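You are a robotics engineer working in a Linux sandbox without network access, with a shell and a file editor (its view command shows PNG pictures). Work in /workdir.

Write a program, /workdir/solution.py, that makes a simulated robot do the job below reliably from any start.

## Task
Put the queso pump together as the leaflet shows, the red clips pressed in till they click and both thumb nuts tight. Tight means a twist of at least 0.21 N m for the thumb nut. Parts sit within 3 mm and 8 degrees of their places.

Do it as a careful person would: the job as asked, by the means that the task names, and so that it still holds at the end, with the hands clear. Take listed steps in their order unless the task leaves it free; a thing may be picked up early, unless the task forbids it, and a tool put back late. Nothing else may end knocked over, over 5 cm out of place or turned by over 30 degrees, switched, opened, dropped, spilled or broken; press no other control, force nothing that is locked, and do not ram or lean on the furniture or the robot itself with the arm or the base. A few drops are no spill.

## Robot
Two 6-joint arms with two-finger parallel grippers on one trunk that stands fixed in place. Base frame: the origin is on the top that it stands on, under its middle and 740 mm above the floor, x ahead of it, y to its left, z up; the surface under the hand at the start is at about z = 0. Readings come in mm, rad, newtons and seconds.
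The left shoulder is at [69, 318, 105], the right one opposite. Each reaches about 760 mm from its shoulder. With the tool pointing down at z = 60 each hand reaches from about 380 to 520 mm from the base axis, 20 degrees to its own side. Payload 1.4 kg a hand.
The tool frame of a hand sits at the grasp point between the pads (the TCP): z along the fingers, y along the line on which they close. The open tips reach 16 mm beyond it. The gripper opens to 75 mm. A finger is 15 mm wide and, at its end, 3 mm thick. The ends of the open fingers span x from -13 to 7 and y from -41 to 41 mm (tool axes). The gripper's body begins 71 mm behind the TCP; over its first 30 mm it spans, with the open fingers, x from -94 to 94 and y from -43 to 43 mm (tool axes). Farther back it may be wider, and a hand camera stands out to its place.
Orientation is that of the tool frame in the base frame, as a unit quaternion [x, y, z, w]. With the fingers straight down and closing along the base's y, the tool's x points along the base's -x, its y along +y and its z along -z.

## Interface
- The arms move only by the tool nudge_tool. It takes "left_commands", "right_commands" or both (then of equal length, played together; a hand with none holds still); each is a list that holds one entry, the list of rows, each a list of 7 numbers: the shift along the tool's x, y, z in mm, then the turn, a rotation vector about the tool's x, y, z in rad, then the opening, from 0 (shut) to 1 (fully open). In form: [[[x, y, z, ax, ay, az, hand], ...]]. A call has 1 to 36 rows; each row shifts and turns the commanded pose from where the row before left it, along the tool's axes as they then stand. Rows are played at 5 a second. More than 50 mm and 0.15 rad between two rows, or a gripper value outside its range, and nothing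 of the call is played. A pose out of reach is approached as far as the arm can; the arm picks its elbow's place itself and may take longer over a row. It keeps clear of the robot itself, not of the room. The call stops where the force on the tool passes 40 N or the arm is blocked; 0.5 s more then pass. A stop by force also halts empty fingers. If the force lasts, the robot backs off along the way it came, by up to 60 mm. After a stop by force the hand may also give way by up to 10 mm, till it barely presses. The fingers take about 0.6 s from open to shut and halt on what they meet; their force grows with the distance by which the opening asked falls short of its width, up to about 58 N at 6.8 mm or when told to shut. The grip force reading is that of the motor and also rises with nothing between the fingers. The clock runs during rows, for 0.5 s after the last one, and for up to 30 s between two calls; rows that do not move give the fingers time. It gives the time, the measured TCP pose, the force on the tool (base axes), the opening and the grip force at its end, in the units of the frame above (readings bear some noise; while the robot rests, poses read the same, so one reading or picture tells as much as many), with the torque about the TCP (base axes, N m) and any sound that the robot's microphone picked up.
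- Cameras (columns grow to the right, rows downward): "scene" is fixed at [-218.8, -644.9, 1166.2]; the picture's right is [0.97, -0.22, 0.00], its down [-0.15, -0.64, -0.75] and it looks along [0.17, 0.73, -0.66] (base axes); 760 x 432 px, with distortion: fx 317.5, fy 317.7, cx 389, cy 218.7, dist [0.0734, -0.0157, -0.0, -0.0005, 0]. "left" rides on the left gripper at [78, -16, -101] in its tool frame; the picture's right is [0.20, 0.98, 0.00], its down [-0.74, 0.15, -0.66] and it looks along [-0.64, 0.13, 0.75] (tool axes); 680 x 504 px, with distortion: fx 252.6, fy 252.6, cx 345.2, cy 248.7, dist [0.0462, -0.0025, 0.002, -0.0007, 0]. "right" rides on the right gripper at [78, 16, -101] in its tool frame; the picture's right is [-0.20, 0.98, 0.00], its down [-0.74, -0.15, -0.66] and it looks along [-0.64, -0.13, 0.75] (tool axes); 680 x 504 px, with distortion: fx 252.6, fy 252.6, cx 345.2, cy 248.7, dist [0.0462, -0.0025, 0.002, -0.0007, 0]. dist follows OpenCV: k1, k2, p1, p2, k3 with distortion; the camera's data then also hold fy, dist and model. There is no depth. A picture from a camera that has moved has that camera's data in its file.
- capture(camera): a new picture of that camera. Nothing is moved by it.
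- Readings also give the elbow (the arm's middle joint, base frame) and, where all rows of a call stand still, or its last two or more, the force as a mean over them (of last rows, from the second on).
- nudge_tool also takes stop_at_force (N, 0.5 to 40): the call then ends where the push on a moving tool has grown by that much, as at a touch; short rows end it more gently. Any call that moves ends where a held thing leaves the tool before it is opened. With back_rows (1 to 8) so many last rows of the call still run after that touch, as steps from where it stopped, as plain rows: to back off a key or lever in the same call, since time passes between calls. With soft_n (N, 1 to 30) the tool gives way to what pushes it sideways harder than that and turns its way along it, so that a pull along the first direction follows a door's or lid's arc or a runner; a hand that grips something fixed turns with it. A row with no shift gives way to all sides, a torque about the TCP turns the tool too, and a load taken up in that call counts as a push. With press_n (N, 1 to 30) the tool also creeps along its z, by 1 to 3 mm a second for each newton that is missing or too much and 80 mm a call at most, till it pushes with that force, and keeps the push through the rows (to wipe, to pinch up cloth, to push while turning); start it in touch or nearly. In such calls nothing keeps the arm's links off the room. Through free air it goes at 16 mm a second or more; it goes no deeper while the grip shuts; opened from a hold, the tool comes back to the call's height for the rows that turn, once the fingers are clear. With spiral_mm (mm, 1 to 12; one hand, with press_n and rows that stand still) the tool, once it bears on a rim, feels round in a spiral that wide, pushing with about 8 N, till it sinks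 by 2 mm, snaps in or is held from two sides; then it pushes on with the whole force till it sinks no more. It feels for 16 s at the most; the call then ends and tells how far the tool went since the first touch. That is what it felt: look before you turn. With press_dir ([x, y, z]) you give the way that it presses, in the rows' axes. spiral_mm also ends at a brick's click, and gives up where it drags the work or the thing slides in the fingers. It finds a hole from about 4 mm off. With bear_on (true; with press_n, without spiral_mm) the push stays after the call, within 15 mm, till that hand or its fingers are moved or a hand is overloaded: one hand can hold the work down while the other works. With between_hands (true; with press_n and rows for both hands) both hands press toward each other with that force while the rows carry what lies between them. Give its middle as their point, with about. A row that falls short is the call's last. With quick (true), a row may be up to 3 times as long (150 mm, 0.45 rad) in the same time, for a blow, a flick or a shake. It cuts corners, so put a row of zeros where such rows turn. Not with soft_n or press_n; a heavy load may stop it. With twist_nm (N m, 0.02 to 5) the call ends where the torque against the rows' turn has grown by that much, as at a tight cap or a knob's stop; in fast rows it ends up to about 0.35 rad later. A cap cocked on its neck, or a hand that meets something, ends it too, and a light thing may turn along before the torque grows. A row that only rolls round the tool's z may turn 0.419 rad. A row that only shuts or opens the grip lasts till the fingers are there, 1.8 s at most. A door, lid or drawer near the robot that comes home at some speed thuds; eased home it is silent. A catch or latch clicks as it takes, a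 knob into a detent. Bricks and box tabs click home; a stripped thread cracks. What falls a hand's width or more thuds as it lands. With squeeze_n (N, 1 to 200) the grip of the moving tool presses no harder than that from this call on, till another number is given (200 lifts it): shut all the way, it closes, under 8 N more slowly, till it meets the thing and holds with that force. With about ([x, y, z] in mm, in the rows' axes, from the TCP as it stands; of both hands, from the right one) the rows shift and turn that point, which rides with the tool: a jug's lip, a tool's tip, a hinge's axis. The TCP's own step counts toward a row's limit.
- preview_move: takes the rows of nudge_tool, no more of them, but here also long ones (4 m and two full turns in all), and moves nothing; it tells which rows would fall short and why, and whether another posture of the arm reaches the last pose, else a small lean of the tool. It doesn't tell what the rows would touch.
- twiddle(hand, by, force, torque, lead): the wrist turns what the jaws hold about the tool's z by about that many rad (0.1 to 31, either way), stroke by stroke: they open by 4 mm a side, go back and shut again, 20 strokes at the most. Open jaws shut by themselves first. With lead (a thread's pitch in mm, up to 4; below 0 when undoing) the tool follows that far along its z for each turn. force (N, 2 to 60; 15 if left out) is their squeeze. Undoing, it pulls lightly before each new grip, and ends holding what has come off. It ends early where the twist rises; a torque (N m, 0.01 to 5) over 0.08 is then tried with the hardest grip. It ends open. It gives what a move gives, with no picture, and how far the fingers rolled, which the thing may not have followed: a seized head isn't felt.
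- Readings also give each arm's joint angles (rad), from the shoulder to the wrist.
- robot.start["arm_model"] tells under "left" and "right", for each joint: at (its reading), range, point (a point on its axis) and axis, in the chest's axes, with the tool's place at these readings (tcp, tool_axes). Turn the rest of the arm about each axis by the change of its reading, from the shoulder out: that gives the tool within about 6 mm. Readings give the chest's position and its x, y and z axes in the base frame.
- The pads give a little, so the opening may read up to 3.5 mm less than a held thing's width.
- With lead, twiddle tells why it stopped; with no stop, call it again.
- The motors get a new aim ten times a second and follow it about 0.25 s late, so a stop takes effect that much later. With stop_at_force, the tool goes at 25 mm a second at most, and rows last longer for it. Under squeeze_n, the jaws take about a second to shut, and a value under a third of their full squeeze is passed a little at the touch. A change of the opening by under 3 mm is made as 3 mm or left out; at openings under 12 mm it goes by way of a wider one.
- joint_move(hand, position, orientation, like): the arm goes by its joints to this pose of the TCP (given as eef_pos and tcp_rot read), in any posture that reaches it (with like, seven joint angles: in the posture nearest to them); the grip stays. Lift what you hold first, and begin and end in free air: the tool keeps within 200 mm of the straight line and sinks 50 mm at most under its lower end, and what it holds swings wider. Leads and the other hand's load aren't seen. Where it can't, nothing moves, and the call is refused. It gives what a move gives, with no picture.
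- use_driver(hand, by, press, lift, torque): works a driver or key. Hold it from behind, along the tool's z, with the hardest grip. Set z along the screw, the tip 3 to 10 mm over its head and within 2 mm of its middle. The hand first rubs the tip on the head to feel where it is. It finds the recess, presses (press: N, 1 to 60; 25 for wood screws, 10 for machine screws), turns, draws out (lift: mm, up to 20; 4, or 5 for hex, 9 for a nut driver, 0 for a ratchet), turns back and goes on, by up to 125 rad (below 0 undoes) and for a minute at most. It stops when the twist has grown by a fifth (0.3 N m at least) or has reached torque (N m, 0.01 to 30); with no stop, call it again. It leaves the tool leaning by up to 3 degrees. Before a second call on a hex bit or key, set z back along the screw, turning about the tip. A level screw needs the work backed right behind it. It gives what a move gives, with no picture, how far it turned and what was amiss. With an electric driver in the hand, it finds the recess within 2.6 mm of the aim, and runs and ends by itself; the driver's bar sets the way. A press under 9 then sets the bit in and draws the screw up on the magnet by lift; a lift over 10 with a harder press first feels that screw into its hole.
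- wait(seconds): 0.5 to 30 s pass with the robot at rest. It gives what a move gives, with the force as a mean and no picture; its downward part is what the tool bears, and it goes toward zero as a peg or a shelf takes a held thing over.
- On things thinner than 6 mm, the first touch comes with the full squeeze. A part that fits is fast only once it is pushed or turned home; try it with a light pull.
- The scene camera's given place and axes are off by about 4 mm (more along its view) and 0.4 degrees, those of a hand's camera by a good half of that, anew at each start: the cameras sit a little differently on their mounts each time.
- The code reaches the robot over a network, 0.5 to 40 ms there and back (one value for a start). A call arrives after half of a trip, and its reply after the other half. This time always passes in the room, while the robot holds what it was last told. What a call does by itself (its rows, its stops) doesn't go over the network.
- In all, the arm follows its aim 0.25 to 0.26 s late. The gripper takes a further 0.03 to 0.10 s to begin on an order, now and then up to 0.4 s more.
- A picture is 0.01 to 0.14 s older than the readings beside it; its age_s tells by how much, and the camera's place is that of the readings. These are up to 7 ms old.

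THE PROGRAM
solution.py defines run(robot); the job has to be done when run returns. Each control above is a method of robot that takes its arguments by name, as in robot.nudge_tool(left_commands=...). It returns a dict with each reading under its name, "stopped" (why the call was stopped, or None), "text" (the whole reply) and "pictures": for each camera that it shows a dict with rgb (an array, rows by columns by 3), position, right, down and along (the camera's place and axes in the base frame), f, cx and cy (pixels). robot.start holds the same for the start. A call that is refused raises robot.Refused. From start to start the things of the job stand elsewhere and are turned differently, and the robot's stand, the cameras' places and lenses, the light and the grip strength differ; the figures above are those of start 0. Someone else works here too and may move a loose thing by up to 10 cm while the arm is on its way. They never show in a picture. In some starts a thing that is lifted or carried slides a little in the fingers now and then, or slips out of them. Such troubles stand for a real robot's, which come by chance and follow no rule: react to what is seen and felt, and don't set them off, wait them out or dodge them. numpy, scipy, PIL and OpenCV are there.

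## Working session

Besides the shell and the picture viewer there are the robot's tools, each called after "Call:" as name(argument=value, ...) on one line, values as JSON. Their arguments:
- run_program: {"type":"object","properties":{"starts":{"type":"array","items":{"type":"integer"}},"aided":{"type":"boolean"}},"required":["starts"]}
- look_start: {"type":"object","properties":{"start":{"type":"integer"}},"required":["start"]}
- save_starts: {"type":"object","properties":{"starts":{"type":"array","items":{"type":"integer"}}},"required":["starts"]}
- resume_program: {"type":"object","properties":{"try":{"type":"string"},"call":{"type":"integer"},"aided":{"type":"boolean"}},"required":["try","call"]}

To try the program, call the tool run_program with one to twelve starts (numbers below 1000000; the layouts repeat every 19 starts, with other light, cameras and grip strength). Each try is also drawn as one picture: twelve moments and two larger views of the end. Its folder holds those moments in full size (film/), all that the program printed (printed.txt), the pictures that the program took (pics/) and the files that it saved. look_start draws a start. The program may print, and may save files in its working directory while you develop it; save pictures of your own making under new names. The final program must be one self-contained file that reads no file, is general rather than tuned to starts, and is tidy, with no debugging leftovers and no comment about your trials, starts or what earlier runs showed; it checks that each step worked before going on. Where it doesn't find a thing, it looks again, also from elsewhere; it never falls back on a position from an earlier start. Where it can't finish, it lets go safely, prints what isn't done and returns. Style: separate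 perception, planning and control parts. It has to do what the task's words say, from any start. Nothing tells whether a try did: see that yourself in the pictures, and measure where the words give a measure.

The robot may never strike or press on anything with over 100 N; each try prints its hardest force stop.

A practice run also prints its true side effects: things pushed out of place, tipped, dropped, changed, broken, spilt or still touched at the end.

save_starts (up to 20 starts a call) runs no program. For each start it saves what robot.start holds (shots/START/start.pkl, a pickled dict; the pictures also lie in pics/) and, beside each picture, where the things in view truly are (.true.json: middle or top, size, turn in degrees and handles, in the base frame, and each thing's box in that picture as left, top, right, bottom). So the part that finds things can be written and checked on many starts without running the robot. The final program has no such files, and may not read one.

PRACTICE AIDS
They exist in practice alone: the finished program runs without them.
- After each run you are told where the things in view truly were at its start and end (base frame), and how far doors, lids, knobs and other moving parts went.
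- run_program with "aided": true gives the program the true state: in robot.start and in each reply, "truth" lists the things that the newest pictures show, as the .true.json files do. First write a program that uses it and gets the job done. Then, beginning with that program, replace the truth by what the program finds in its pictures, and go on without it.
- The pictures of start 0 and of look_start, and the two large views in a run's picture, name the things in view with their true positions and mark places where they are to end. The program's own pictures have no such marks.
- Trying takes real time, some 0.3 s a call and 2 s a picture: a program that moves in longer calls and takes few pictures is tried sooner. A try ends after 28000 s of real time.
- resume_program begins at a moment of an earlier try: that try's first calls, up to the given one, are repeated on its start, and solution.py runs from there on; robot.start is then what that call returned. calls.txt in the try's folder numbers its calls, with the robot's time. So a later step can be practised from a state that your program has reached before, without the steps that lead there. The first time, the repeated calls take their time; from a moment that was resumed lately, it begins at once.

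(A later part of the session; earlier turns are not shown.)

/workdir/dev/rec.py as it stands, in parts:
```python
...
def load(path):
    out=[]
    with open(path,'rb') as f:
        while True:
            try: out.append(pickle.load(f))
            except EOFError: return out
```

```bash
cd /workdir && cat src/50_terrain.py src/55_grasping.py src/58_views.py
```

```text
# ----------------------------------------------------------------------------------------------
# Planning: free space and paths
# ----------------------------------------------------------------------------------------------

class Terrain:
    """The height of everything that a hand must stay above, on a grid of 1 mm."""

    CORNER = np.array([-250.0, -950.0])
    CELLS = (1100, 1900)

    UNSEEN = 135.0

    def __init__(self, site, arms=(), without=None):
        """arms holds a model and a posture for each arm that is in the way."""
        self.heights = np.full(self.CELLS, self.UNSEEN, 'f4')
        self.widened = {}
        if site.surveyed:
            known = apply(site.board, lifted(rectangle(-800, 600, -540, 540), 0))[:, :2] - self.CORNER
            cv2.fillConvexPoly(self.heights, known[:, ::-1].astype('i4'), 0)
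            for body, pose in [(BOARD, site.board)] + site.bodies(without):
                self.add(body, pose)
            for outline, top in site.heaps:
                self.add_prism(outline, top)
        doubt = 4 if site.surveyed else 40
        depth, half_width, height = LEAFLET.corners.max(0)
        for x in np.arange(0, depth, 6):
            strip = rectangle(x - doubt, depth + 60, -half_width - doubt, half_width + doubt)
            self.add_prism(apply(site.leaflet, lifted(strip, 0))[:, :2], BOARD_TOP + (x + 6) * height / depth)
        self.add_disc(np.zeros(2), 54, 900)
        for foot in FOOT.values():
            self.add_disc(foot, 42, 75)
            self.add_prism(foot[:2] + rectangle(-36, 36, -98, 98), 55)
        for model, joints in arms:
            places = place_of(model.foot @ np.array(link_frames(joints)))
            for start, end in zip(places, places[1:]):
                self.add_prism(np.vstack([ring(75, around(12), start[:2]), ring(75, around(12), end[:2])]), 900)

    def add(self, body, pose):
        for corners in body.solids:
            corners = apply(pose, corners)
            self.add_prism(corners[:, :2], corners[:, 2].max())

    def add_disc(self, centre, radius, top):
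        self.add_prism(ring(radius, around(16), centre[:2]), top)

    def add_prism(self, corners, top):
        cells = corners - self.CORNER - 0.5
        low = np.clip(cells.min(0).astype(int) - 1, 0, self.CELLS)
        high = np.clip(cells.max(0).astype(int) + 3, 0, self.CELLS)
        window = self.heights[low[0]:high[0], low[1]:high[1]]
        if window.size:
            outline = cv2.convexHull(np.round((cells - low)[:, ::-1] * 16).astype('i4'))
            np.maximum(window, cv2.fillConvexPoly(np.zeros_like(window), outline, float(top), shift=4), out=window)

    def height_near(self, points, radius):
        """The greatest height within a radius of each point."""
        cell = 1 if radius < 5 else 2 if radius < 14 else 5
        if radius not in self.widened:
            pooled = cv2.dilate(self.heights, np.ones((cell, cell)), anchor=(0, 0))[::cell, ::cell]
            size = 2 * round(radius / cell) + 1
            self.widened[radius] = cv2.dilate(pooled, cv2.getStructuringElement(cv2.MORPH_ELLIPSE, (size, size)))
        heights = self.widened[radius]
        rows, columns = (np.clip(((points[..., axis] - self.CORNER[axis]) / cell).astype('i4'), 0, size - 1)
                         for axis, size in enumerate(heights.shape))
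        return heights[rows, columns]

    def clears(self, points, beside, above):
        """Whether all points of each set keep these gaps."""
        return (points[..., 2] > self.height_near(points, beside) + above).all(-1)


@lru_cache(maxsize=None)
def hand_points(side, opening):
    """Points on a hand: close together on the ends of the fingers, farther apart on the rest."""
    ends = fingers_body(opening, FINGER[:4]).skin(3.0)
    rest = hand_body(opening, FINGER[3:])
    camera = Body()
    lens = np.array([78, -16 if side == 'left' else 16, -101])
    housing = np.vstack([lifted(rectangle(-21, 21, -21, 21), z) for z in (0, -23)])
    camera.solid(apply(shift(lens) @ turn(Y, -40 * DEG), housing), lifted(rectangle(0, 6, -20, 20), -110))
    return ends.astype('f4'), np.vstack([rest.skin(12.0), camera.skin(12.0)]).astype('f4')


class Navigator:
    """Tells for one arm which postures are free, and finds paths between them."""

    TRANSIT = 14
    RISE = 10.0

    def __init__(self, model, terrain):
        self.model, self.terrain = model, terrain

    def free(self, joints, opening, gap, above=None, load=None):
        """For each posture, whether the hand and the points of its load keep a gap to all else."""
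        above = gap if above is None else above
        frames = [(self.model.foot @ frame).astype('f4') for frame in link_frames(joints)]
        wrist = np.stack([apply(frames[2], (150, 0, 40)), place_of(frames[3]), place_of(frames[4]),
                          apply(frames[4], (0, 0, 55))], axis=1)
        ends, rest = hand_points(self.model.side, round(opening))
        free = self.terrain.clears(wrist, 42, 40)
        for points, beside, over in ((rest, gap + 6, above + 2), (ends, gap, above), (load, gap + 2, above)):
            if points is not None and free.any():
                turns = np.swapaxes(frames[6][free, :3, :3], 1, 2)
                points = points.astype('f4') @ turns + frames[6][free, None, :3, 3]
                free[free] = self.terrain.clears(points, beside, over)
        if free.any():
            on_upper_arm = apply(inverse(frames[1][free]) @ frames[6][free], rest[::3])
            on_upper_arm[..., 2] -= np.clip(on_upper_arm[..., 2], 0, LINKS[2, 2])
            free[free] = norm(on_upper_arm, axis=-1).min(-1) > 42 + gap / 2
        return free

    def in_reach(self, joints, room=0.05):
        """Whether postures keep off the joints' limits, and the wrist off the arm's own axis."""
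        with np.errstate(invalid='ignore'):
            pitches = np.cumsum(joints[..., 1:4], -1)
            out = (LINKS[1, 0] + LINKS[2, 2] * np.sin(pitches[..., 0]) + LINKS[3, 0] * np.cos(pitches[..., 1])
                   + LINKS[3, 2] * np.sin(pitches[..., 1]) + LINKS[4, 0] * np.cos(pitches[..., 2]))
            return (self.model.room(joints) > room) & (out > 45) & (joints[..., 2] > -1.05)

    def above(self, tool, height):
        """The posture at a height over a pose, or as near to that as the arm gets."""
        postures = self.model.solve(shift(np.outer(np.arange(0, height + 1, 5), way_up(tool))) @ tool)
        return postures[np.cumprod(self.in_reach(postures, 0.03)).sum() - 1]

    def ascent(self, joints, opening, load):
        """Postures that lead straight up from one until there is room to travel."""
        path = [joints]
        while len(path) < 30 and not self.free(path[-1][None], opening, self.TRANSIT, load=load)[0]:
            tool = self.model.tool(path[-1])
            higher = self.model.solve(shift(self.RISE * way_up(tool)) @ tool)
            path.append(higher if self.in_reach(higher, 0.02) else self.model.raised(path[-1], self.RISE))
        return path

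    def passable(self, path, opening, load):
        postures = between(np.array(path), 0.04)
        return (self.model.room(postures) > 0).all() and self.free(postures, opening, self.TRANSIT - 4, load=load).all()

    def route(self, start, goal, opening, load=None):
        """A path of postures that rises from the start and comes straight down on the goal."""
        up, down = self.ascent(start, opening, load), self.ascent(goal, opening, load)
        for vias in self.detours(up[-1], down[-1]):
            if self.passable([up[-1], *vias, down[-1]], opening, load):
                return np.array(up + vias + down[::-1])
        raise Setback('no free path for the ' + self.model.side + ' arm')

    def detours(self, start, goal):
        """Ever longer ways round whatever lies between two postures."""
        yield []
        for height in (25, 50, 80, 120, 170):
            first, middle, last = (self.model.raised(q, height) for q in (start, (start + goal) / 2, goal))
            yield from ([middle], [first], [last], [first, last], [first, middle, last])
        chance = np.random.default_rng(0)
        for _ in range(300):
            aloft = np.array([0, -0.3, 0.2, 1.1, 0, 0]) + chance.normal(0, 0.3, 6)
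            first, last = (np.r_[q[0], aloft[1:5], q[5]] for q in (start, goal))
            lift = chance.uniform(0, 80)
            yield [self.model.raised(start, lift), first, last, self.model.raised(goal, lift)]


def way_up(tools):
    """The steepest direction in which fingers can leave what lies between them."""
    closing = tools[..., :3, 1]
    return unit(Z - closing * closing[..., 2:])


def between(path, step):
    """A path of postures with more of them put in, so that no joint moves by more than a step."""
    lengths = np.r_[0, np.cumsum(np.abs(np.diff(path, axis=0)).max(1))]
    return along(path, lengths, np.union1d(lengths, np.arange(0, lengths[-1], step)))


def along(path, lengths, stations):
    return np.column_stack([np.interp(stations, lengths, angles) for angles in path.T])
# ----------------------------------------------------------------------------------------------
# Planning: grasps, and places to put a part down and take it anew
# ----------------------------------------------------------------------------------------------

@dataclass
class Reach:
    """An arm at a part: the part's pose, the grasp, and how far the fingers may open there."""
    cost: float
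    side: str = None
    pose: np.ndarray = None
    grasp: Grasp = None
    opening: float = None
    seat: int = None

    @property
    def tool(self):
        return self.pose @ self.grasp.pose


class Reaches:
    """What it costs one arm to have a part in each of some poses with each of some grasps."""

    FITS = ((14, 4, 2.0, 0.0), (12, 3, 0.8, 0.5), (7, 2, 0.8, 1.2), (5, 1, 0.3, 3.0))   # slack, gap beside and below, cost

    def __init__(self, navigator, kind, poses, grasps, rise, slant=6 * DEG, mounting=False):
        """The arm must also get higher by rise; the fingers' line may leave the level by slant."""
        self.side, self.grasps = navigator.model.side, grasps
        self.poses = poses[:, None] @ kind.symmetries
        tools = self.poses[:, :, None] @ np.array([grasp.pose for grasp in grasps])
        lean, tip = np.pi - tilt_of(tools), np.arcsin(np.abs(tools[..., 2, 1]).clip(0, 1))
        upright = self.poses[..., None, 2, 2] > (0.9 if mounting and not kind.reversible else -2)
        index = np.nonzero((lean < 62 * DEG) & (tip < slant) & upright)
        tools = tools[index]
        postures = np.array([navigator.model.solve(shift(up * way_up(tools)) @ tools) for up in (0, rise / 2, rise)])
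        costs = (np.array([grasp.cost + mounting * grasp.mounting_cost for grasp in grasps])[index[2]]
                 + (lean[index] / (24 * DEG if mounting else 45 * DEG)) ** 3 + (tip[index] / (20 * DEG)) ** 2
                 + 0.04 / np.maximum(navigator.model.room(postures).min(0), 0.03))
        self.index, self.postures = index, postures[-1]
        widths = np.array([grasp.width for grasp in grasps])[index[2]]
        waiting = navigator.in_reach(postures).all(0)
        self.costs, self.openings = np.full(lean.shape, np.inf), np.zeros(lean.shape)
        for slack, beside, below, cost in self.FITS:
            for width in np.unique(widths[waiting]):
                free = waiting & (widths == width)
                for height in postures[:2]:
                    free[free] = navigator.free(height[free], width + slack, beside, below)
                waiting &= ~free
                found = tuple(axis[free] for axis in index)
                self.costs[found], self.openings[found] = costs[free] + cost, width + slack

    def by_pose(self, onward):
        """For each pose the least cost, given what each grasp costs from there on."""
        return (self.costs.min(1) + onward).min(1, initial=np.inf)

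    def by_grasp(self, onward):
        """For each grasp the least cost, given what each pose costs from there on."""
        return (self.costs.min(1) + np.reshape(onward, (-1, 1))).min(0, initial=np.inf)

    def cheapest(self, onward=0.0, arm=None, count=25):
        """The cheapest reaches; onward is added to the table of costs, as is the arm's way there."""
        costs = self.costs + onward
        if arm and arm.side == self.side:
            costs = costs + np.minimum(self.ways(arm.aim), 0.4)
        elif arm:
            costs = costs + 0.8
        order = np.argsort(costs, axis=None)[:count]
        return [Reach(costs[index], self.side, self.poses[index[:2]], self.grasps[index[2]], self.openings[index], index[0])
                for index in zip(*np.unravel_index(order, costs.shape)) if np.isfinite(costs[index])]

    def ways(self, joints):
        ways = np.zeros(self.costs.shape)
        ways[self.index] = 1.5 * np.nan_to_num(np.abs(self.postures - joints).max(1))
        return ways


class Planner:
    """Finds the cheapest chain of grasps that brings a part of one kind to an open seat."""

    REGRASP = 3.0
    GOOD_ENOUGH = 6.0

    def __init__(self, site, navigators, kind):
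        self.site, self.navigators, self.kind = site, navigators, kind
        self.open_seats = site.open_seats(kind)

    def at_seats(self, side, grasps):
        seats = np.array([self.site.seat(self.kind, index) for index in self.open_seats])
        return Reaches(self.navigators[side], self.kind, seats, grasps, self.kind.entry + 12, mounting=True)

    def at_stops(self, side, grasps):
        return Reaches(self.navigators[side], self.kind, self.stops, grasps, 25)

    def spots(self):
        """Roomy places on the board, spread over what the arms reach with ease."""
        centre = place_of(self.site.board)[:2]
        places = Grid(centre - (260, 320), centre + (60, 320), 10.0).places.reshape(-1, 2)
        terrain = next(iter(self.navigators.values())).terrain
        room = np.zeros(len(places))
        for radius in range(25, 110, 15):
            room[terrain.height_near(places, radius) < BOARD_TOP + 3] = radius
        room[self.site.inside_board(places) < 45] = 0
        radii = np.array([norm(places - navigator.model.foot[:2, 3], axis=1) for navigator in self.navigators.values()])
        spots = []
        for wanted in [*np.abs(radii - 260), *np.abs(radii - 340), *np.abs(radii - 300), radii.max(0), radii.max(0)]:
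            worth = np.where(room >= 40, room - 0.4 * wanted, -np.inf)
            if np.isfinite(worth.max()):
                spots.append(places[worth.argmax()])
                room[norm(places - spots[-1], axis=1) < 70] = 0
        return spots

    @cached_property
    def stops(self):
        """The poses in which the part may be put down on its way."""
        turns = self.kind.lying(30 * DEG)
        poses = np.vstack([self.kind.laid(turns, spot, BOARD_TOP) for spot in self.spots()] + [np.zeros((0, 4, 4))])
        terrain = next(iter(self.navigators.values())).terrain
        return poses[terrain.clears(apply(poses, self.kind.skin), 8, -2)]

    @cached_property
    def mounting(self):
        """For each arm, what it costs to put the part in with each grasp."""
        return {side: self.at_seats(side, self.kind.grasps).by_grasp(0) for side in self.navigators}

    @cached_property
    def by_stops(self):
        """The cost still to come at each stop, and with each grasp of each arm."""
        tables = {side: self.at_stops(side, self.kind.grasps) for side in self.navigators}
        holding = dict(self.mounting)
        for _ in range(4):
            lying = self.REGRASP + np.min([tables[side].by_pose(holding[side]) for side in tables], axis=0)
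            holding = {side: np.minimum(holding[side], tables[side].by_grasp(lying)) for side in tables}
        return lying, holding

    def picks(self, pose, sides, working):
        """The best ways to take the part where it lies."""
        tables = [Reaches(self.navigators[side], self.kind, self.kind.tidied(pose)[None], self.kind.grasps, 25, 40 * DEG)
                  for side in sides or self.navigators]
        reaches = [reach for table in tables for reach in table.cheapest(self.mounting[table.side], working)]
        if not any(reach.cost < self.GOOD_ENOUGH for reach in reaches) and len(self.stops):
            reaches = [reach for table in tables for reach in table.cheapest(self.by_stops[1][table.side], working)]
        return reaches

    def places(self, arm, grasp):
        """Where best to take the part that an arm holds: to a seat, or to a stop."""
        reaches = [replace(reach, seat=self.open_seats[reach.seat]) for reach in self.at_seats(arm.side, [grasp]).cheapest()]
        if not any(reach.cost < self.GOOD_ENOUGH for reach in reaches) and len(self.stops):
            stops = self.at_stops(arm.side, [grasp]).cheapest(self.by_stops[0][:, None, None])
            reaches += [replace(reach, seat=None) for reach in stops]
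        return sorted(reaches, key=lambda reach: reach.cost)
# ----------------------------------------------------------------------------------------------
# Planning: views
# ----------------------------------------------------------------------------------------------

def fan_of_views(navigator, board):
    """Postures in which a camera sweeps the board, once rolled to each side."""
    foot = navigator.model.foot
    low, high = np.clip(np.arctan2(board[1, 3] + np.array([-330, 330]) - foot[1, 3], 130), -65 * DEG, 65 * DEG)
    swings = np.linspace(high, low, int(np.ceil((high - low) / (33 * DEG))) + 1)
    sweeps = [turn(Z, swings[::way]) @ shift((240, 0, 200)) @ turn(Y, -14 * DEG) @ turn(Z, way * np.pi / 2) @ DOWN
              for way in (1, -1)]
    return usable(navigator, foot @ np.vstack(sweeps))


def usable(navigator, tools):
    postures = navigator.model.solve(tools)
    postures = postures[navigator.in_reach(postures, 0.08)]
    return postures[navigator.free(postures, FULL_OPENING, navigator.TRANSIT + 4)]


def views_of(navigator, target, distances=(190, 250)):
    """Postures from which the camera has a point in the clear part of its picture."""
    turns = [turn(Z, around(12)) @ turn(Y, pitch * DEG) @ turn(X, roll * DEG) @ DOWN
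             for pitch in (-35, -20, -5, 10, 25) for roll in (-25, 0, 25)]
    sights = place_of(navigator.model.mount) + np.outer(distances, apply(turn(Y, -15 * DEG), Z))
    return usable(navigator, (shift(target) @ np.vstack(turns)[:, None] @ shift(-sights)).reshape(-1, 4, 4))


def varied(postures, known, count):
    """Postures that differ as much as can be from the known ones and each other, as a short tour."""
    chosen, tour = list(known), [known[-1]]
    for _ in range(min(count, len(postures))):
        gaps = [norm((postures - other) * (1, 1, 1, 1, 1, 0.35), axis=1) for other in chosen]
        chosen.append(postures[np.min(gaps, 0).argmax()])
    waiting = chosen[len(known):]
    while waiting:
        tour.append(waiting.pop(np.argmin([np.abs(other - tour[-1]).max() for other in waiting])))
    return tour[1:]


def next_view(navigator, here, points, screens, eyes=()):
    """A posture near the present one that shows the points, from a side that the eyes lack."""
    model, target = navigator.model, points.mean(0)
    postures = views_of(navigator, target, (150, 190, 240, 320))
    toward = place_of(model.tool(postures) @ model.camera) - target
    costs = 0.5 * np.abs(postures - here).max(1) + norm(toward, axis=1) / 150 + 2 * np.maximum(0.8 - unit(toward)[:, 2], 0)
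    for eye in eyes:
        costs += 5 * np.maximum(0.6 - norm(unit(toward) - unit(eye - target), axis=1), 0)
    best = (np.inf, None)
    for index in np.argsort(costs)[:60]:
        if costs[index] < best[0]:
            hidden = 1 - Picture.imagined(model, postures[index]).shows(points, screens).mean()
            best = min(best, (costs[index] + 5 * hidden, postures[index]), key=lambda pair: pair[0])
    return best
```

```bash
cd /workdir && cat src/42_housing.py src/46_parts.py; cat dev/rec.py dev/data.py dev/h_collect.py
```

```text
# ----------------------------------------------------------------------------------------------
# Perception: the board and the housing, and the arms' calibration on them
# ----------------------------------------------------------------------------------------------

FREE = (0.15, 0.15, 0.15, 30, 30, 30)
LEVEL = (1e-3, 1e-3, 0.2, 30, 30, 0.1)
FIXED = (1e-3, 1e-3, 1e-3, 0.1, 0.1, 0.1)
WORK_AREA = ((30, -560), (560, 780))


def is_brown(colours):
    red, green, blue = np.moveaxis(colours + 4, -1, 0)
    return (red > 1.3 * blue) & (red > 1.14 * green) & (red < 1.7 * green) & (green > 1.08 * blue)


def search_board(pictures):
    """The board's pose, from where brown gives way to other colours; None if nowhere."""
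    grid = Grid(np.subtract(WORK_AREA[0], (0, 60)), WORK_AREA[1], 4.0)
    votes, views = 0.0, 0.5
    for picture in pictures:
        colours, shown = grid.lay_out(picture, BOARD_TOP)
        votes, views = votes + np.where(is_brown(colours), 1, -1) * shown, views + shown
    rims = [grid.stamp([rectangle(-out, 330, -330 - out, 330 + out)], 490) for out in (-30, 0, 30)]
    pattern = 2 * rims[1] - rims[0] - rims[2]
    score, near_edge = grid.best_match((votes / views).astype('f4'), pattern, np.arange(-14, 15) * DEG)
    return near_edge @ shift(270 * X) if score > 0.15 * np.abs(pattern).sum() else None


def sight(body, guess, picture, reach, screens=()):
    """A large body's fit in one picture near a guessed pose, or None if it doesn't show clearly."""
    wide = (np.arange(0.88, 1.13, 0.04), np.arange(-8, 9, 4) * DEG) if reach > 12 else ()
    start = slide_onto_edges(body, guess, picture, reach, screens, *wide) if reach else guess
    spans = (6, 4, 3, 2, 2) if wide else (4, 3, 2, 2)
    fit = fit_edges(body, start, [picture], FREE if reach else np.divide(FREE, 10), spans, screens)
    return fit if fit.support > 0.6 and fit.length > 350 else None


def search_housing(pictures, board):
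    """Looks all over the board for the bright rim of the race; gives the best picture and fit."""
    grid = Grid(place_of(board)[:2] - (330, 380), place_of(board)[:2] + (110, 380), 3.0)
    rim = grid.stamp([solid[:, :2] for solid in HOUSING.solids if solid[:, 2].max() == RACE_TOP], 125)
    rim = cv2.GaussianBlur(rim, (0, 0), 0.7) - cv2.GaussianBlur(rim, (0, 0), 2.5)
    for height in BOARD_TOP + np.array([0, 16, -16]):
        matches = []
        for picture in pictures:
            colours, shown = grid.lay_out(picture, height + RACE_TOP, [(LEAFLET, board @ LEAFLET_ON_BOARD)])
            light = np.log(colours[..., 2] + 10)
            ridges = np.clip((light - cv2.GaussianBlur(light, (0, 0), 3)) / 0.2, -1, 1) * shown
            matches.append((*grid.best_match(ridges.astype('f4'), rim, around(48)), picture))
        matches.sort(key=lambda match: -match[0])
        found = [(picture, sight(HOUSING, shift(height * Z) @ pose, picture, 16)) for _, pose, picture in matches[:5]]
        found = [(picture, fit) for picture, fit in found if fit and fit.support > 0.75]
        if found:
            return max(found, key=lambda pair: pair[1].support * pair[1].length ** 0.2)
    return None, None


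class Calibration:
    """Fits an arm's errors, and the poses of some landmarks, to that arm's sightings of them."""

    UNEXPLAINED = np.diag(np.r_[np.full(3, 0.09 * DEG), np.full(3, 0.3)] ** 2)

    def __init__(self, arm):
        self.arm = arm
        self.poses, self.guesses, self.spreads = {}, {}, {}
        self.sightings = []

    def landmark(self, body, pose, spread):
        self.poses[body], self.guesses[body], self.spreads[body] = pose, pose, spread

    def add(self, body, picture, fit):
        to_camera = np.kron(np.eye(2), picture.from_world[:3, :3])
        doubt = to_camera @ np.linalg.inv(fit.information + 1e-4 * np.eye(6)) @ to_camera.T
        point = apply(inverse(fit.pose) @ picture.pose, 200 * Z)
        lever = np.eye(6)
        lever[3:, :3] = np.cross(np.eye(3), (picture.from_world @ fit.pose)[:3, :3] @ (point - body.middle)).T
        whiten = np.linalg.cholesky(np.linalg.inv(4 * lever @ doubt @ lever.T + self.UNEXPLAINED)).T
        self.sightings.append((body, picture, picture.from_world @ fit.pose, point, whiten))

    def misses(self, unknowns):
        """What the sightings leave unexplained with these errors and steps of the landmarks."""
        self.arm.errors, steps = np.split(unknowns, [len(self.arm.USUAL)])
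        for (body, guess), step in zip(self.guesses.items(), steps.reshape(-1, 6)):
            self.poses[body] = moved(guess, step, place_of(guess))
        bodies, pictures, seen, points, whiten = zip(*self.sightings)
        motors, headings = np.array([p.motors for p in pictures]), np.array([p.heading for p in pictures])
        cameras = self.arm.tool(motors + self.arm.slip(motors, headings)) @ self.arm.camera
        expected = inverse(cameras) @ np.array([self.poses[body] for body in bodies])
        misses = step_between(seen @ shift(points), expected @ shift(points), np.zeros(3))
        return (np.array(whiten) @ misses[..., None])[..., 0]

    def solve(self):
        steps = [step_between(guess, self.poses[body], np.zeros(3)) for body, guess in self.guesses.items()]
        unknowns = np.concatenate([self.arm.errors, *steps])
        usual = np.r_[self.arm.USUAL, np.zeros(6 * len(steps))]
        spread = np.concatenate([self.arm.SPREAD, *self.spreads.values()])
        for attempt in range(3):
            misses = self.misses(unknowns)
            trust = 1 / np.sqrt(1 + np.sum(misses ** 2, 1, keepdims=True) / 16) if attempt else 1.0
            rates = np.array([(trust * (self.misses(unknowns + 1e-3 * probe) - misses) / 1e-3).ravel()
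                              for probe in np.diag(spread)]).T
            pull = rates.T @ (trust * misses).ravel() + (unknowns - usual) / spread
            unknowns = unknowns - spread * np.linalg.solve(rates.T @ rates + np.eye(len(spread)), pull)
        self.misses(unknowns)

    def pictures_of(self, wanted):
        return [picture for body, picture, *_ in self.sightings if body is wanted]

    def use_housing(self, pictures):
        """Adds each picture that shows the housing, those nearest to a known posture first."""
        waiting = [picture for picture in pictures if picture not in self.pictures_of(HOUSING)]
        while waiting:
            known = np.array([picture.motors for picture in self.pictures_of(HOUSING)])
            picture = min(waiting, key=lambda other: norm(known - other.motors, axis=1).min())
            waiting.remove(picture)
            picture.place_camera()
            fit = sight(HOUSING, self.poses[HOUSING], picture, 26 if len(known) < 4 else 12)
            if fit:
                self.add(HOUSING, picture, fit)
                self.solve()
        for picture in pictures:
            picture.place_camera()

    def use_board(self, pictures, screens):
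        """Adds the board's edges as each picture shows them."""
        self.sightings = [sighting for sighting in self.sightings if sighting[0] is not BOARD]
        for picture in pictures:
            fit = sight(BOARD, self.poses[BOARD], picture, 0, screens)
            if fit:
                self.add(BOARD, picture, fit)
        self.solve()
        for picture in pictures:
            picture.place_camera()
# ----------------------------------------------------------------------------------------------
# Perception: loose parts
# ----------------------------------------------------------------------------------------------

def has_colour(name, colours):
    """Which cells of a laid-out picture have a colour; white and black go by the surroundings."""
    red, green, blue = np.moveaxis(colours + 4, -1, 0)
    if name == 'red':
        return (red > 1.9 * green) & (red > 1.9 * blue)
    if name == 'blue':
        return (blue > 1.25 * red) & (blue > 1.1 * green)
    if name == 'golden':
        return (green > 1.68 * blue) & (red > green) & (red < 1.8 * green)
    if name == 'white':
        surroundings = cv2.morphologyEx(green, cv2.MORPH_OPEN, np.ones((17, 17)))
        return (green > 1.25 * surroundings) & (red < 1.3 * blue) & (blue < 1.1 * red)
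    surroundings = cv2.morphologyEx(green, cv2.MORPH_CLOSE, np.ones((37, 37)))
    black = (green < 0.66 * surroundings) & (red < 1.4 * blue) & (blue < 1.2 * red)
    return black if name == 'black' else black | has_colour('golden', colours)


class Mosaic:
    """Pictures of an area, laid out as seen from above."""

    def __init__(self, pictures, site, area, cell=2.0):
        self.grid, self.views = Grid(*area, cell), []
        self.floor = BOARD_TOP * np.clip(1 + site.inside_board(self.grid.places) / 18, 0, 1)
        coarse = Grid(*area, 6.0)
        points = np.dstack([coarse.places, site.surface(coarse.places) + 12])
        for picture in pictures:
            shown = coarse.lay_out(picture, points[..., 2], site.furniture)[1]
            weight = shown * np.minimum(1, 250 / norm(points - picture.eye, axis=2)) ** 2
            self.views.append((picture, cv2.resize(weight.astype('f4'), self.floor.shape[::-1])))

    def share(self, colour, heights):
        """For each cell, the share of the views in which it has a colour; near views count more."""
        points = np.dstack([self.grid.places, np.broadcast_to(heights, self.floor.shape)])
        votes, views = 0.0, 0.15
        for picture, weight in self.views:
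            pixels = picture.pixels(points[::3, ::3])
            pixels = cv2.warpAffine(pixels, np.eye(2, 3) * 3, weight.shape[::-1], borderMode=cv2.BORDER_REPLICATE)
            votes, views = votes + weight * has_colour(colour, picture.sample(pixels)), views + weight
        return (votes / views).astype('f4')


def find_cloth(pictures, site):
    """Layers of the large red heap, from where all views agree on it."""
    centre = place_of(site.board)[:2]
    mosaic = Mosaic(pictures, site, (centre - (400, 700), centre + (200, 520)), 6.0)
    heaps, below = [], 1
    for height in range(10, 170, 25):
        red = mosaic.share('red', height) > 0.6
        below = cv2.morphologyEx(red.astype('u1') & below, cv2.MORPH_OPEN, np.ones((9, 9)))
        for outline in cv2.findContours(below, cv2.RETR_EXTERNAL, cv2.CHAIN_APPROX_SIMPLE)[0]:
            heaps.append((mosaic.grid.places[outline[:, 0, 1], outline[:, 0, 0]], height + 12))
    return heaps


def search_parts(kind, count, mosaic, site):
    """Looks for up to so many more parts of a kind, and enters them in the site."""
    grid, pictures = mosaic.grid, [picture for picture, _ in mosaic.views]
    colour, marks, height = kind.mark
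    share = mosaic.share(colour, (BOARD_TOP if kind.large else mosaic.floor) + height)
    taken = [apply(part.pose, solid) for part in site.parts for solid in part.kind.body.solids]
    taken += [apply(site.leaflet @ shift(-18 * X), LEAFLET.corners)]
    taken += [ring(68, around(12), foot[:2]) for foot in (*FOOT.values(), np.zeros(2))]
    for corners in taken + [outline for outline, _ in site.heaps[:1] if colour == 'red']:
        grid.clear(share, corners[:, :2])
    inner = grid.stamp(marks, norm(np.vstack(marks), axis=1).max() + 16)
    outer = cv2.dilate(inner, np.ones((13, 13))) - cv2.dilate(inner, np.ones((5, 5)))
    pattern = inner / inner.sum() - outer / outer.sum()
    fits = []
    for _ in range(count + 5):
        score, spot = grid.best_match(share, pattern, around(90) if kind.large else [0])
        if score < 0.12 or sum(fit.support > 0.6 for fit in fits) == count:
            break
        fit = locate(kind, spot, pictures, site)
        known = [part.middle for part in site.parts] + [apply(other.pose, kind.body.middle) for other in fits]
        if fit and all(norm(middle - apply(fit.pose, kind.body.middle)) > 12 for middle in known):
            fits.append(fit)
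            grid.clear(share, apply(fit.pose, kind.body.corners)[:, :2])
        for mark in marks:
            grid.clear(share, apply(spot, lifted(mark, 0))[:, :2])
    site.parts += [Part(kind, fit.pose) for fit in sorted(fits, key=lambda fit: -fit.support)[:count]]


def best_views(middle, radius, pictures, screens, count=4):
    """The nearest pictures that show most of a ball, from directions that differ."""
    probes = middle + 0.6 * radius * np.vstack([np.eye(3), -np.eye(3)[:2], np.zeros(3)])
    toward = np.array([picture.eye for picture in pictures]) - middle
    worth = np.array([picture.shows(probes, screens).mean() ** 3 for picture in pictures]) / norm(toward, axis=1)
    worth[worth < max(0.3 * worth.max(), 4e-4)] = 0
    chosen = []
    while len(chosen) < count and worth.any():
        best = worth.argmax()
        chosen.append(pictures[best])
        worth *= np.clip(norm(unit(toward) - unit(toward[best]), axis=1) / 0.5, 0, 1)
    return chosen


def likeliest(body, poses, pictures, reach, screens=(), count=4):
    """Those of some poses whose edges match best, each shifted by up to reach (x, y, z) to do so."""
    offsets = np.stack(np.meshgrid(*(np.linspace(-r, r, 2 * round(r / 1.5) + 1) for r in reach)), -1).reshape(-1, 3)
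    middles = apply(poses, body.middle)
    totals = np.zeros((len(poses), len(offsets)))
    for picture in pictures:
        moves = np.round(picture.pixels(middles.mean(0) + offsets) - picture.pixels(middles.mean(0))).astype(int)
        search = EdgeSearch(picture, np.vstack(picture.pixels(apply(poses, body.corners))), np.abs(moves).max() + 1)
        for total, pose in zip(totals, poses):
            _, pixels, normals, lengths = picture.edges_of(body, pose, screens)
            scores = cv2.dilate(search.scores(pixels, normals, lengths), np.ones((2, 2))) - 0.3 * lengths.sum()
            total += scores[moves[:, 1] + search.reach, moves[:, 0] + search.reach]
    return [shift(offsets[totals[best].argmax()]) @ poses[best] for best in np.argsort(-totals.max(1))[:count]]


def at_rest(kind, fit, pictures, screens, site):
    """A fit made again on the condition that the part rests flat; None if it doesn't."""
    ups = [fit.pose[:3, :3] @ kind.symmetries[:, :3, :3] @ rest[2, :3] for rest in kind.rests]
    up = max(np.vstack(ups), key=lambda direction: direction[2])
    middle = apply(fit.pose, kind.body.middle)
    if not kind.alike and abs(fit.pose[2, 2]) < 0.5:
        up = unit(Z - fit.pose[:3, 2] * fit.pose[2, 2])
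    flat = site.settled(kind, moved(fit.pose, np.r_[turn_of(turn_between(up, Z)), 0, 0, 0], middle))
    if up[2] < np.cos(14 * DEG) or norm(apply(flat, kind.body.middle) - middle) > 8:
        return None
    resting = fit_edges(kind.body, flat, pictures, (0.003, 0.003, 0.2, 8, 8, 0.5), (4, 3, 2, 2), screens)
    return resting if resting.support > fit.support - 0.06 else None


def locate(kind, spot, pictures, site):
    """The fit of a part that lies about a spot, however it is turned; None if there is none."""
    body = kind.body
    middle = apply(spot, body.middle * kind.large) * (1, 1, 0)
    middle[2] = site.surface(middle) + body.middle[2]
    screens = site.screens(middle)
    views = best_views(middle, body.radius, pictures, screens)
    if not views:
        return None
    if kind.large:
        flat = turn(Z, yaw_of(spot) + np.array([-3, 0, 3, 177, 180, 183]) * DEG)
        leaning = np.vstack([turn(axis, 6 * DEG) @ flat[1::3] for axis in lifted(ring(1, around(6)), 0)])
    else:
        flat, leaning = kind.lying(12 * DEG), kind.tumbled(20 * DEG)
    best = Fit(spot)
    for turns, reach in ((flat, (9, 9, 3)), (leaning, (9, 9, 6))):
        best = best_fit(body, site.settled(kind, kind.laid(turns, middle, 0)), views, reach, screens, best)
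        if best.support > 0.6 and abs(site.inside_board(middle)) > body.radius + 8:
            break
    else:
        nudged = [moved(best.pose, np.r_[axis, 0, 0, 0], apply(best.pose, body.middle))
                  for axis in np.vstack([np.eye(3), -np.eye(3)]) * 2.5 / body.radius]
        best = best_fit(body, np.array(nudged), views, (3, 3, 3), screens, best)
    resting = at_rest(kind, best, views, screens, site)
    propped = abs(site.inside_board(middle)) < body.radius + 8
    if best.support < (0.55 if resting or propped else 0.72):
        return None
    best = resting or best
    if kind is COVER:
        best.pose = max(best.pose, best.pose @ turn(Z, np.pi), key=lambda pose: skirt_shine(pose, pictures, screens))
    return best


def best_fit(body, poses, views, reach, screens, rival):
    fits = [fit_edges(body, pose, views, (0.25, 0.25, 0.25, 5, 5, 5), (4, 3, 3, 2, 2), screens)
            for pose in likeliest(body, poses, views[:3], reach, screens)]
    return max(fits + [rival], key=lambda fit: fit.merit)


def skirt_shine(pose, pictures, screens):
    """How clearly a line shows on the cover's plate where its skirt would lie behind it."""
    def skirt(radius):
        half = np.vstack([ring(radius, np.linspace(25, 60, 20) * DEG), np.c_[np.linspace(-50, -25, 20), np.full(20, radius)]])
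        return apply(pose, lifted(np.vstack([half, half * (1, -1)]), 24))
    lines = np.array([skirt(radius) for radius in (47, 51, 53, 57)])
    shine = 0.0
    for picture in best_views(apply(pose, 24 * Z), 60, pictures, screens, 6):
        inner, first, second, outer = np.log(picture.sample(picture.pixels(lines))[..., 2] + 5)
        shine += np.clip(first + second - inner - outer, -0.05, 0.05)[picture.shows(lines[1], screens)].sum() ** 2
    return shine
"""development: records every call and reply"""
import pickle,time,os
class Rec:
    def __init__(s,robot):
        s.r=robot; s.start=robot.start; s.Refused=robot.Refused; s.calls=[]; s.f=open('rec.pkl','wb'); pickle.dump(('start',{},robot.start),s.f); s.t0=time.time(); s.n=0
    def __getattr__(s,name):
        fn=getattr(s.r,name)
        def call(**kw):
            t=time.time(); s.n+=1
            try: r=fn(**kw)
            except s.Refused as e:
                pickle.dump((name,kw,('refused',str(e))),s.f); s.f.flush(); raise
            s.__dict__['wait_time']=s.__dict__.get('wait_time',0)+time.time()-t
            pickle.dump((name,kw,r),s.f); s.f.flush(); return r
        return call
def load(path):
    out=[]
    with open(path,'rb') as f:
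        while True:
            try: out.append(pickle.load(f))
            except EOFError: return out
import sys; sys.path.insert(0,'/workdir/dev')
import pump as P; from pump import *; import pickle,glob,time,rec
from mont import mont,up,gam,flip
np.set_printoptions(precision=2,suppress=True,linewidth=190)
RUNS={int(d.split('start')[1]):d for d in glob.glob('/workdir/runs/00[78]_start*')}
def load(n):
    raw=pickle.load(open(RUNS[n]+'/pics.pkl','rb')); st=pickle.load(open(f'/workdir/shots/{n}/start.pkl','rb'))
    class R: start=st
    arms={s:Arm(R,s).model for s in ('left','right')}; pics=[]
    for d in raw:
        p=Picture.__new__(Picture); p.__dict__.update(d); p.arm=arms[d['arm']]; p.place_camera(); pics.append(p)
    return arms,pics,st
def truth(n):
    out=[]
    for name,kw,r in rec.load(RUNS[n]+'/rec.pkl'):
        t=r.get('truth') or []; t=t if isinstance(t,list) else t['things']
        for a in t:
            if 'centre' in a and not any(a['name']==b['name'] and norm(np.subtract(a['centre'],b['centre']))<4 for b in out): out.append(a)
    return out
def draw(pic,items,crop=None,size=None,g=.7):
    im=gam(np.ascontiguousarray(pic.rgb[:,:,::-1]),g); U=[pic.edges_of(b,T)[1] for b,T in items]; A=np.vstack(U+[np.zeros((0,2))])
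    lo=np.zeros(2,int); f=1
    if crop is not None and len(A):
        c=(A.min(0)+A.max(0))/2; h=(A.max(0)-A.min(0)).max()/2+crop; lo=np.maximum(c-h,0).astype(int); hi=(c+h).astype(int); im=im[lo[1]:hi[1],lo[0]:hi[0]]
    if size: f=size/max(im.shape[:2]); im=up(im,f)
    for a,b in (A-lo+.5)*f-.5: cv2.circle(im,(int(a*16),int(b*16)),11,(0,255,0),-1,cv2.LINE_AA,4)
    return flip(im)
NAMES={'bronze bush':'bush','black rotor':'rotor','white roller':'roller','blue retainer':'retainer','pump tube':'tube','clear cover':'cover','red tube clip':'clip','thumb nut':'nut'}
def calibrated(n):
    arms,pics,st=load(n); H,B,L,E=pickle.load(open(f'/tmp/cal{n}.pkl','rb'))
    for s in arms: arms[s].errors=E[s]
    for p in pics: p.place_camera()
    tr=truth(n); h=[t for t in tr if 'housing' in t['name']][0]; b=[t for t in tr if 'board' in t['name']][0]
    Ht=shift((*h['centre'][:2],12))@turn(Z,(h['yaw']+90)*DEG)@shift(12*X); Bt=shift((*b['centre'][:2],0))@turn(Z,(b['yaw']+90)*DEG)
    M=turn(Z,yaw_of(B)-yaw_of(Bt)); M=shift(place_of(H)*(1,1,0)-apply(M,place_of(Ht)*(1,1,0)))@M
    parts=[dict(t,name=NAMES[t['name']],at=apply(M,t['centre'])) for t in tr if t['name'] in NAMES]
    return arms,pics,H,B,L,parts
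import sys,pickle,time; sys.path.insert(0,'/workdir/dev')
from rec import Rec
def run(robot):
    robot=Rec(robot); t0=time.time()
    tr=robot.start['truth']
    pickle.dump(tr,open('truth.pkl','wb'))
    things=tr if isinstance(tr,list) else tr['things']
    hp=np.array([t for t in things if 'housing' in t['name']][0]['centre'],float)
    arms={s:Arm(robot,s) for s in ('left','right')}; pics=[]
    def terrain(side):
        t=Terrain(135); t.add(LEAFLET,shift((495,350 if hp[1]>200 else 0,12))); t.add(LEAFLET,shift((495,350 if hp[1]>200 else -50,12)))
        t.add_disc(np.zeros(2),40,700); t.add_disc(np.array([272,(350 if hp[1]>200 else -50)-497]),110,150)
        o=arms['left' if side=='right' else 'right']
        for f in link_frames(o.joints): t.add_disc(place_of(f)+o.model.foot,70,500)
        return t
    sides=['left'] if hp[1]>200 else ['left','right']
    for side in sides:
        a=arms[side]; nav=Navigator(a.model,terrain(side))
        a.follow(nav.ascent(a.aim,75,None)); a.anchor()
        by=350 if hp[1]>200 else -50 if hp[1]<0 else 50
        lo,hi=np.clip([np.arctan2(by-330-FOOT[side][1],130),np.arctan2(by+330-FOOT[side][1],130)],-65*DEG,65*DEG)
        n=int(np.ceil((hi-lo)/(33*DEG)))+1; az=np.linspace(lo,hi,n)
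        if abs(a.aim[0]-hi)<abs(a.aim[0]-lo): az=az[::-1]
        for roll,azs in ((1,az),(-1,az[::-1])):
            for z in azs:
                T=shift(a.model.foot)@turn(Z,z)@shift((240,0,200))@turn(Y,-14*DEG)@turn(Z,roll*np.pi/2)@DOWN
                q=a.model.solve(T)
                if not(nav.in_reach(q) and nav.free(q[None],75,14)[0]): print('skip',side,roll,z); continue
                a.follow(nav.route(a.aim,q,75),rest=2); p=a.picture(); p.tag='fan'; pics.append(p)
        cand=[]
        for yaw in around(12):
            for ty in (-35,-20,-5,10,25):
                for tx in (-25,0,25):
                    for d in (190,250):
                        R=turn(Z,yaw)@turn(Y,ty*DEG)@turn(X,tx*DEG)@DOWN
                        cand.append(shift(np.r_[hp[:2],85])@R@shift(-place_of(a.model.mount)-d*np.array([-np.sin(.26),0,np.cos(.26)])))
        Q=a.model.solve(np.array(cand)); Q=Q[nav.in_reach(Q,.08)]; Q=Q[nav.free(Q,75,14)]
        w=np.array([2,2,2,2,2,.7]); ch=[a.aim]
        for i in range(9): ch.append(Q[np.min([norm((Q-c)*w,axis=1) for c in ch],0).argmax()])
        ch=ch[1:]
        while ch:
            q=ch.pop(int(np.argmin([np.abs(c-a.aim).max() for c in ch])))
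            try: a.follow(nav.route(a.aim,q,75),rest=2)
            except Setback as e: print(e); continue
            p=a.picture(); p.tag='ring'; p.aim=a.aim; p.command=a.command; pics.append(p)
        q=np.array([0.7 if side=='left' else -0.7,-0.55,0.55,1.1,0,0]); a.follow(nav.route(a.aim,q,75))
    pickle.dump([dict(p.__dict__,arm=p.arm.side) for p in pics],open('pics.pkl','wb'))
    print(len(pics),'pictures; sim',a.reply['time'],'real',time.time()-t0,'waited',robot.wait_time)
```

```bash
cd /workdir && cat dev/mont.py dev/fake.py && ls runs && python3 - <<'E'
import sys; sys.path.insert(0,'dev')
import rec,glob
r=rec.load(glob.glob('runs/007_start8')[0]+'/rec.pkl') if glob.glob('runs/007_start8') else rec.load(glob.glob('runs/008_start8')[0]+'/rec.pkl')
for n,kw,x in r[1:4]:
    print(n,[k for k in x]); print(x['text'][:700])
t=r[0][2]['truth']; print(type(t)); print(t[:3] if isinstance(t,list) else t.keys())
E
du -sh runs
```

```text
import cv2,numpy as np,pickle,sys
def mont(ims,cols,out='/workdir/v.png'):
    h=max(i.shape[0] for i in ims); w=max(i.shape[1] for i in ims)
    ims=[cv2.copyMakeBorder(i,0,h-i.shape[0],0,w-i.shape[1],cv2.BORDER_CONSTANT) for i in ims]
    while len(ims)%cols: ims.append(np.zeros_like(ims[0]))
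    cv2.imwrite(out,np.vstack([np.hstack(ims[i:i+cols]) for i in range(0,len(ims),cols)]))
def up(im,f): return cv2.resize(im,None,fx=f,fy=f,interpolation=cv2.INTER_CUBIC)
def bgr(pic): return np.ascontiguousarray(pic['rgb'][:,:,::-1])
def flip(im): return cv2.rotate(im,cv2.ROTATE_180)
def gam(im,g=0.6): return (255*(im/255.)**g).astype(np.uint8)
def snaps(run,name=None): return [e for e in pickle.load(open(f'/workdir/runs/{run}/log.pkl','rb')) if e['kind']=='snap' and (name is None or e['name']==name)]
def zoom(pic,x0,y0,x1,y1,f,g=0.7,grid=20):
    """crop of the 180-degree flipped picture, with ticks in flipped pixel coordinates"""
    im=up(gam(flip(bgr(pic)),g)[y0:y1,x0:x1],f)
    for x in range((x0//grid+1)*grid,x1,grid):
        X=int((x-x0+.5)*f); cv2.line(im,(X,0),(X,8),(0,255,255)); cv2.putText(im,str(x),(X-12,20),0,0.4,(0,255,255))
    for y in range((y0//grid+1)*grid,y1,grid):
        Y=int((y-y0+.5)*f); cv2.line(im,(0,Y),(8,Y),(0,255,255)); cv2.putText(im,str(y),(10,Y+4),0,0.4,(0,255,255))
    return im
"""development: a stand-in robot without contacts or pictures"""
import pickle,json,numpy as np
import pump as P
class Fake:
    class Refused(Exception): pass
    def __init__(s,n):
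        s.start=pickle.load(open(f'/workdir/shots/{n}/start.pkl','rb')); s.start['truth']=json.load(open(f'/workdir/shots/{n}/pics/000_scene.true.json'))['things']
        s.q={d:(np.array(s.start[d+'_joint angles'])[P.READ_JOINTS]-P.UPRIGHT_READING)*P.MIRROR[d] for d in ('left','right')}; s.t=0; s.w={'left':75,'right':75}
    def reply(s):
        r=dict(stopped=None,text='',time=s.t)
        for d,q in s.q.items():
            r[d+'_joint angles']=np.insert(q*P.MIRROR[d]+P.UPRIGHT_READING,2,0); r[d+'_eef_pos']=P.place_of(P.link_frames(q)[6])+P.FOOT[d]; r[d+'_gripper_width']=s.w[d]; r[d+'_wrist_force']=np.zeros(3)
        return r
    def nudge_tool(s,left_commands=None,right_commands=None,**kw):
        d='left' if left_commands else 'right'; rows=(left_commands or right_commands)[0]; T=P.link_frames(s.q[d])[6]; assert len(rows)<=36
        for r in rows:
            assert np.linalg.norm(r[:3])<=50 and np.linalg.norm(r[3:6])<=.15
            T=T@P.shift(r[:3])@P.turn(r[3:6]); s.w[d]=r[6]*75
        s.q[d]=P.joints_for(T); s.t+=.2*len(rows)+.5; return s.reply()
    def joint_move(s,**kw): return s.reply()
    def capture(s,camera): return s.start
002_start10
003_start11
004_start11
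005_start11
006_start11
007_start0
007_start1
008_start10
008_start12
008_start16
008_start17
008_start2
008_start3
008_start4
008_start5
008_start6
008_start7
008_start8
008_start9
009_start0
nudge_tool ['stopped', 'text', 'time', 'left_eef_pos', 'left_tcp_rot', 'left_wrist_force', 'left_torque', 'left_gripper_width', 'left_gripper_force', 'left_joint angles', 'left_elbow', 'right_eef_pos', 'right_tcp_rot', 'right_wrist_force', 'right_torque', 'right_gripper_width', 'right_gripper_force', 'right_joint angles', 'right_elbow', "left joints allow a turn about the tool's z of", 'chest position', 'chest axes', 'truth', 'pictures']
time: 1.4
left_eef_pos: [189.4, 624.0, 171.8]
left_tcp_rot: [-0.005, 0.999, 0.035, 0.02]
left_wrist_force: [-1.3, -2.4, -2.9]
left_torque: [0.06, -0.02, -0.01]
left_gripper_width: 75.0
left_gripper_force: 0.1
left_joint angles: [-1.08, 0.319, 0.0, 1.262, 1.48, 1.569, -1.072]
left_elbow: [107.9, 391.1, 356.0]
right_eef_pos: [397.3, -294.5, 122.6]
right_tcp_rot: [0.002, 1.0, 0.005, -0.011]
right_wrist_force: [-0.8, 0.4, -0.2]
right_torque: [0.01, 0.04, -0.01]
right_gripper_width: 75.0
right_gripper_force: 0.0
right_joint angles: [0.009, 0.452, 0.0, 1.283, 1.429, 1.56, 0.012]
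right_elbow: [195.0, -298.9, 342.9]
left joints allow a turn about the tool's z of: [0.873, -0.873]
chest position: [0.1
joint_move ['stopped', 'text', 'time', 'left_eef_pos', 'left_tcp_rot', 'left_wrist_force', 'left_torque', 'left_gripper_width', 'left_gripper_force', 'left_joint angles', 'left_elbow', 'right_eef_pos', 'right_tcp_rot', 'right_wrist_force', 'right_torque', 'right_gripper_width', 'right_gripper_force', 'right_joint angles', 'right_elbow', 'chest position', 'chest axes', 'truth', 'pictures']
time: 2.2
left_eef_pos: [189.6, 624.3, 171.7]
left_tcp_rot: [-0.004, 0.999, 0.035, 0.02]
left_wrist_force: [-1.1, -0.4, 0.6]
left_torque: [0.0, 0.03, -0.01]
left_gripper_width: 75.0
left_gripper_force: 0.0
left_joint angles: [-1.08, 0.321, 0.0, 1.262, 1.478, 1.569, -1.072]
left_elbow: [109.0, 391.1, 356.0]
right_eef_pos: [397.3, -294.5, 122.6]
right_tcp_rot: [0.002, 1.0, 0.005, -0.011]
right_wrist_force: [-0.2, -0.4, 0.2]
right_torque: [0.0, -0.03, -0.01]
right_gripper_width: 75.0
right_gripper_force: 0.1
right_joint angles: [0.009, 0.452, 0.0, 1.283, 1.429, 1.56, 0.012]
right_elbow: [195.0, -298.9, 342.9]
chest position: [0.1, 0.0, 105.2]
chest axes: [[1.0, 0.0, 0.0], [0.0, 1.0, 0.0], [0.0,
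nudge_tool ['stopped', 'text', 'time', 'left_eef_pos', 'left_tcp_rot', 'left_wrist_force', 'left_mean force', 'left_torque', 'left_gripper_width', 'left_gripper_force', 'left_joint angles', 'left_elbow', 'right_eef_pos', 'right_tcp_rot', 'right_wrist_force', 'right_mean force', 'right_torque', 'right_gripper_width', 'right_gripper_force', 'right_joint angles', 'right_elbow', "left joints allow a turn about the tool's z of", 'chest position', 'chest axes', 'truth', 'pictures']
time: 8.0
left_eef_pos: [161.5, 518.9, 202.0]
left_tcp_rot: [0.969, -0.214, 0.028, -0.123]
left_wrist_force: [0.3, 1.0, 1.6]
left_mean force: [0.12, 1.28, 1.53]
left_torque: [0.02, 0.03, -0.05]
left_gripper_width: 75.0
left_gripper_force: 0.0
left_joint angles: [-1.356, -0.283, 0.0, 1.787, 1.391, 1.515, 1.358]
left_elbow: [49.0, 246.8, 358.9]
right_eef_pos: [397.3, -294.5, 122.6]
right_tcp_rot: [0.002, 1.0, 0.005, -0.011]
right_wrist_force: [-0.1, 0.4, 0.4]
right_mean force: [0.05, 0.0, -0.36]
right_torque: [-0.01, 0.0, -0.02]
right_gripper_width: 75.0
right_gripper_force: 0.1
right_joint angles: [0.009, 0.452, 0.0, 1.283, 1.429, 1.56, 0.012]
right_elbow: [195.0, -298.9, 342.9]
left joints a
<class 'list'>
[{'name': 'pump housing', 'centre': [325.0, 350.0, 70.0], 'size': [172.0, 166.0, 116.0], 'yaw': -90.0, 'tilt': 0, 'foot_top_z': [12.0, 128.0]}, {'name': 'bronze bush', 'centre': [303.0, 564.0, 17.0], 'size': [36.0, 34.0, 9.0], 'yaw': 114.0, 'tilt': 0, 'foot_top_z': [12.0, 21.0]}, {'name': 'black rotor', 'centre': [157.0, 682.0, 26.0], 'size': [58.0, 58.0, 34.0], 'yaw': -167.0, 'tilt': 20, 'foot_top_z': [-4.0, 56.0]}]
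1.1G	runs
```

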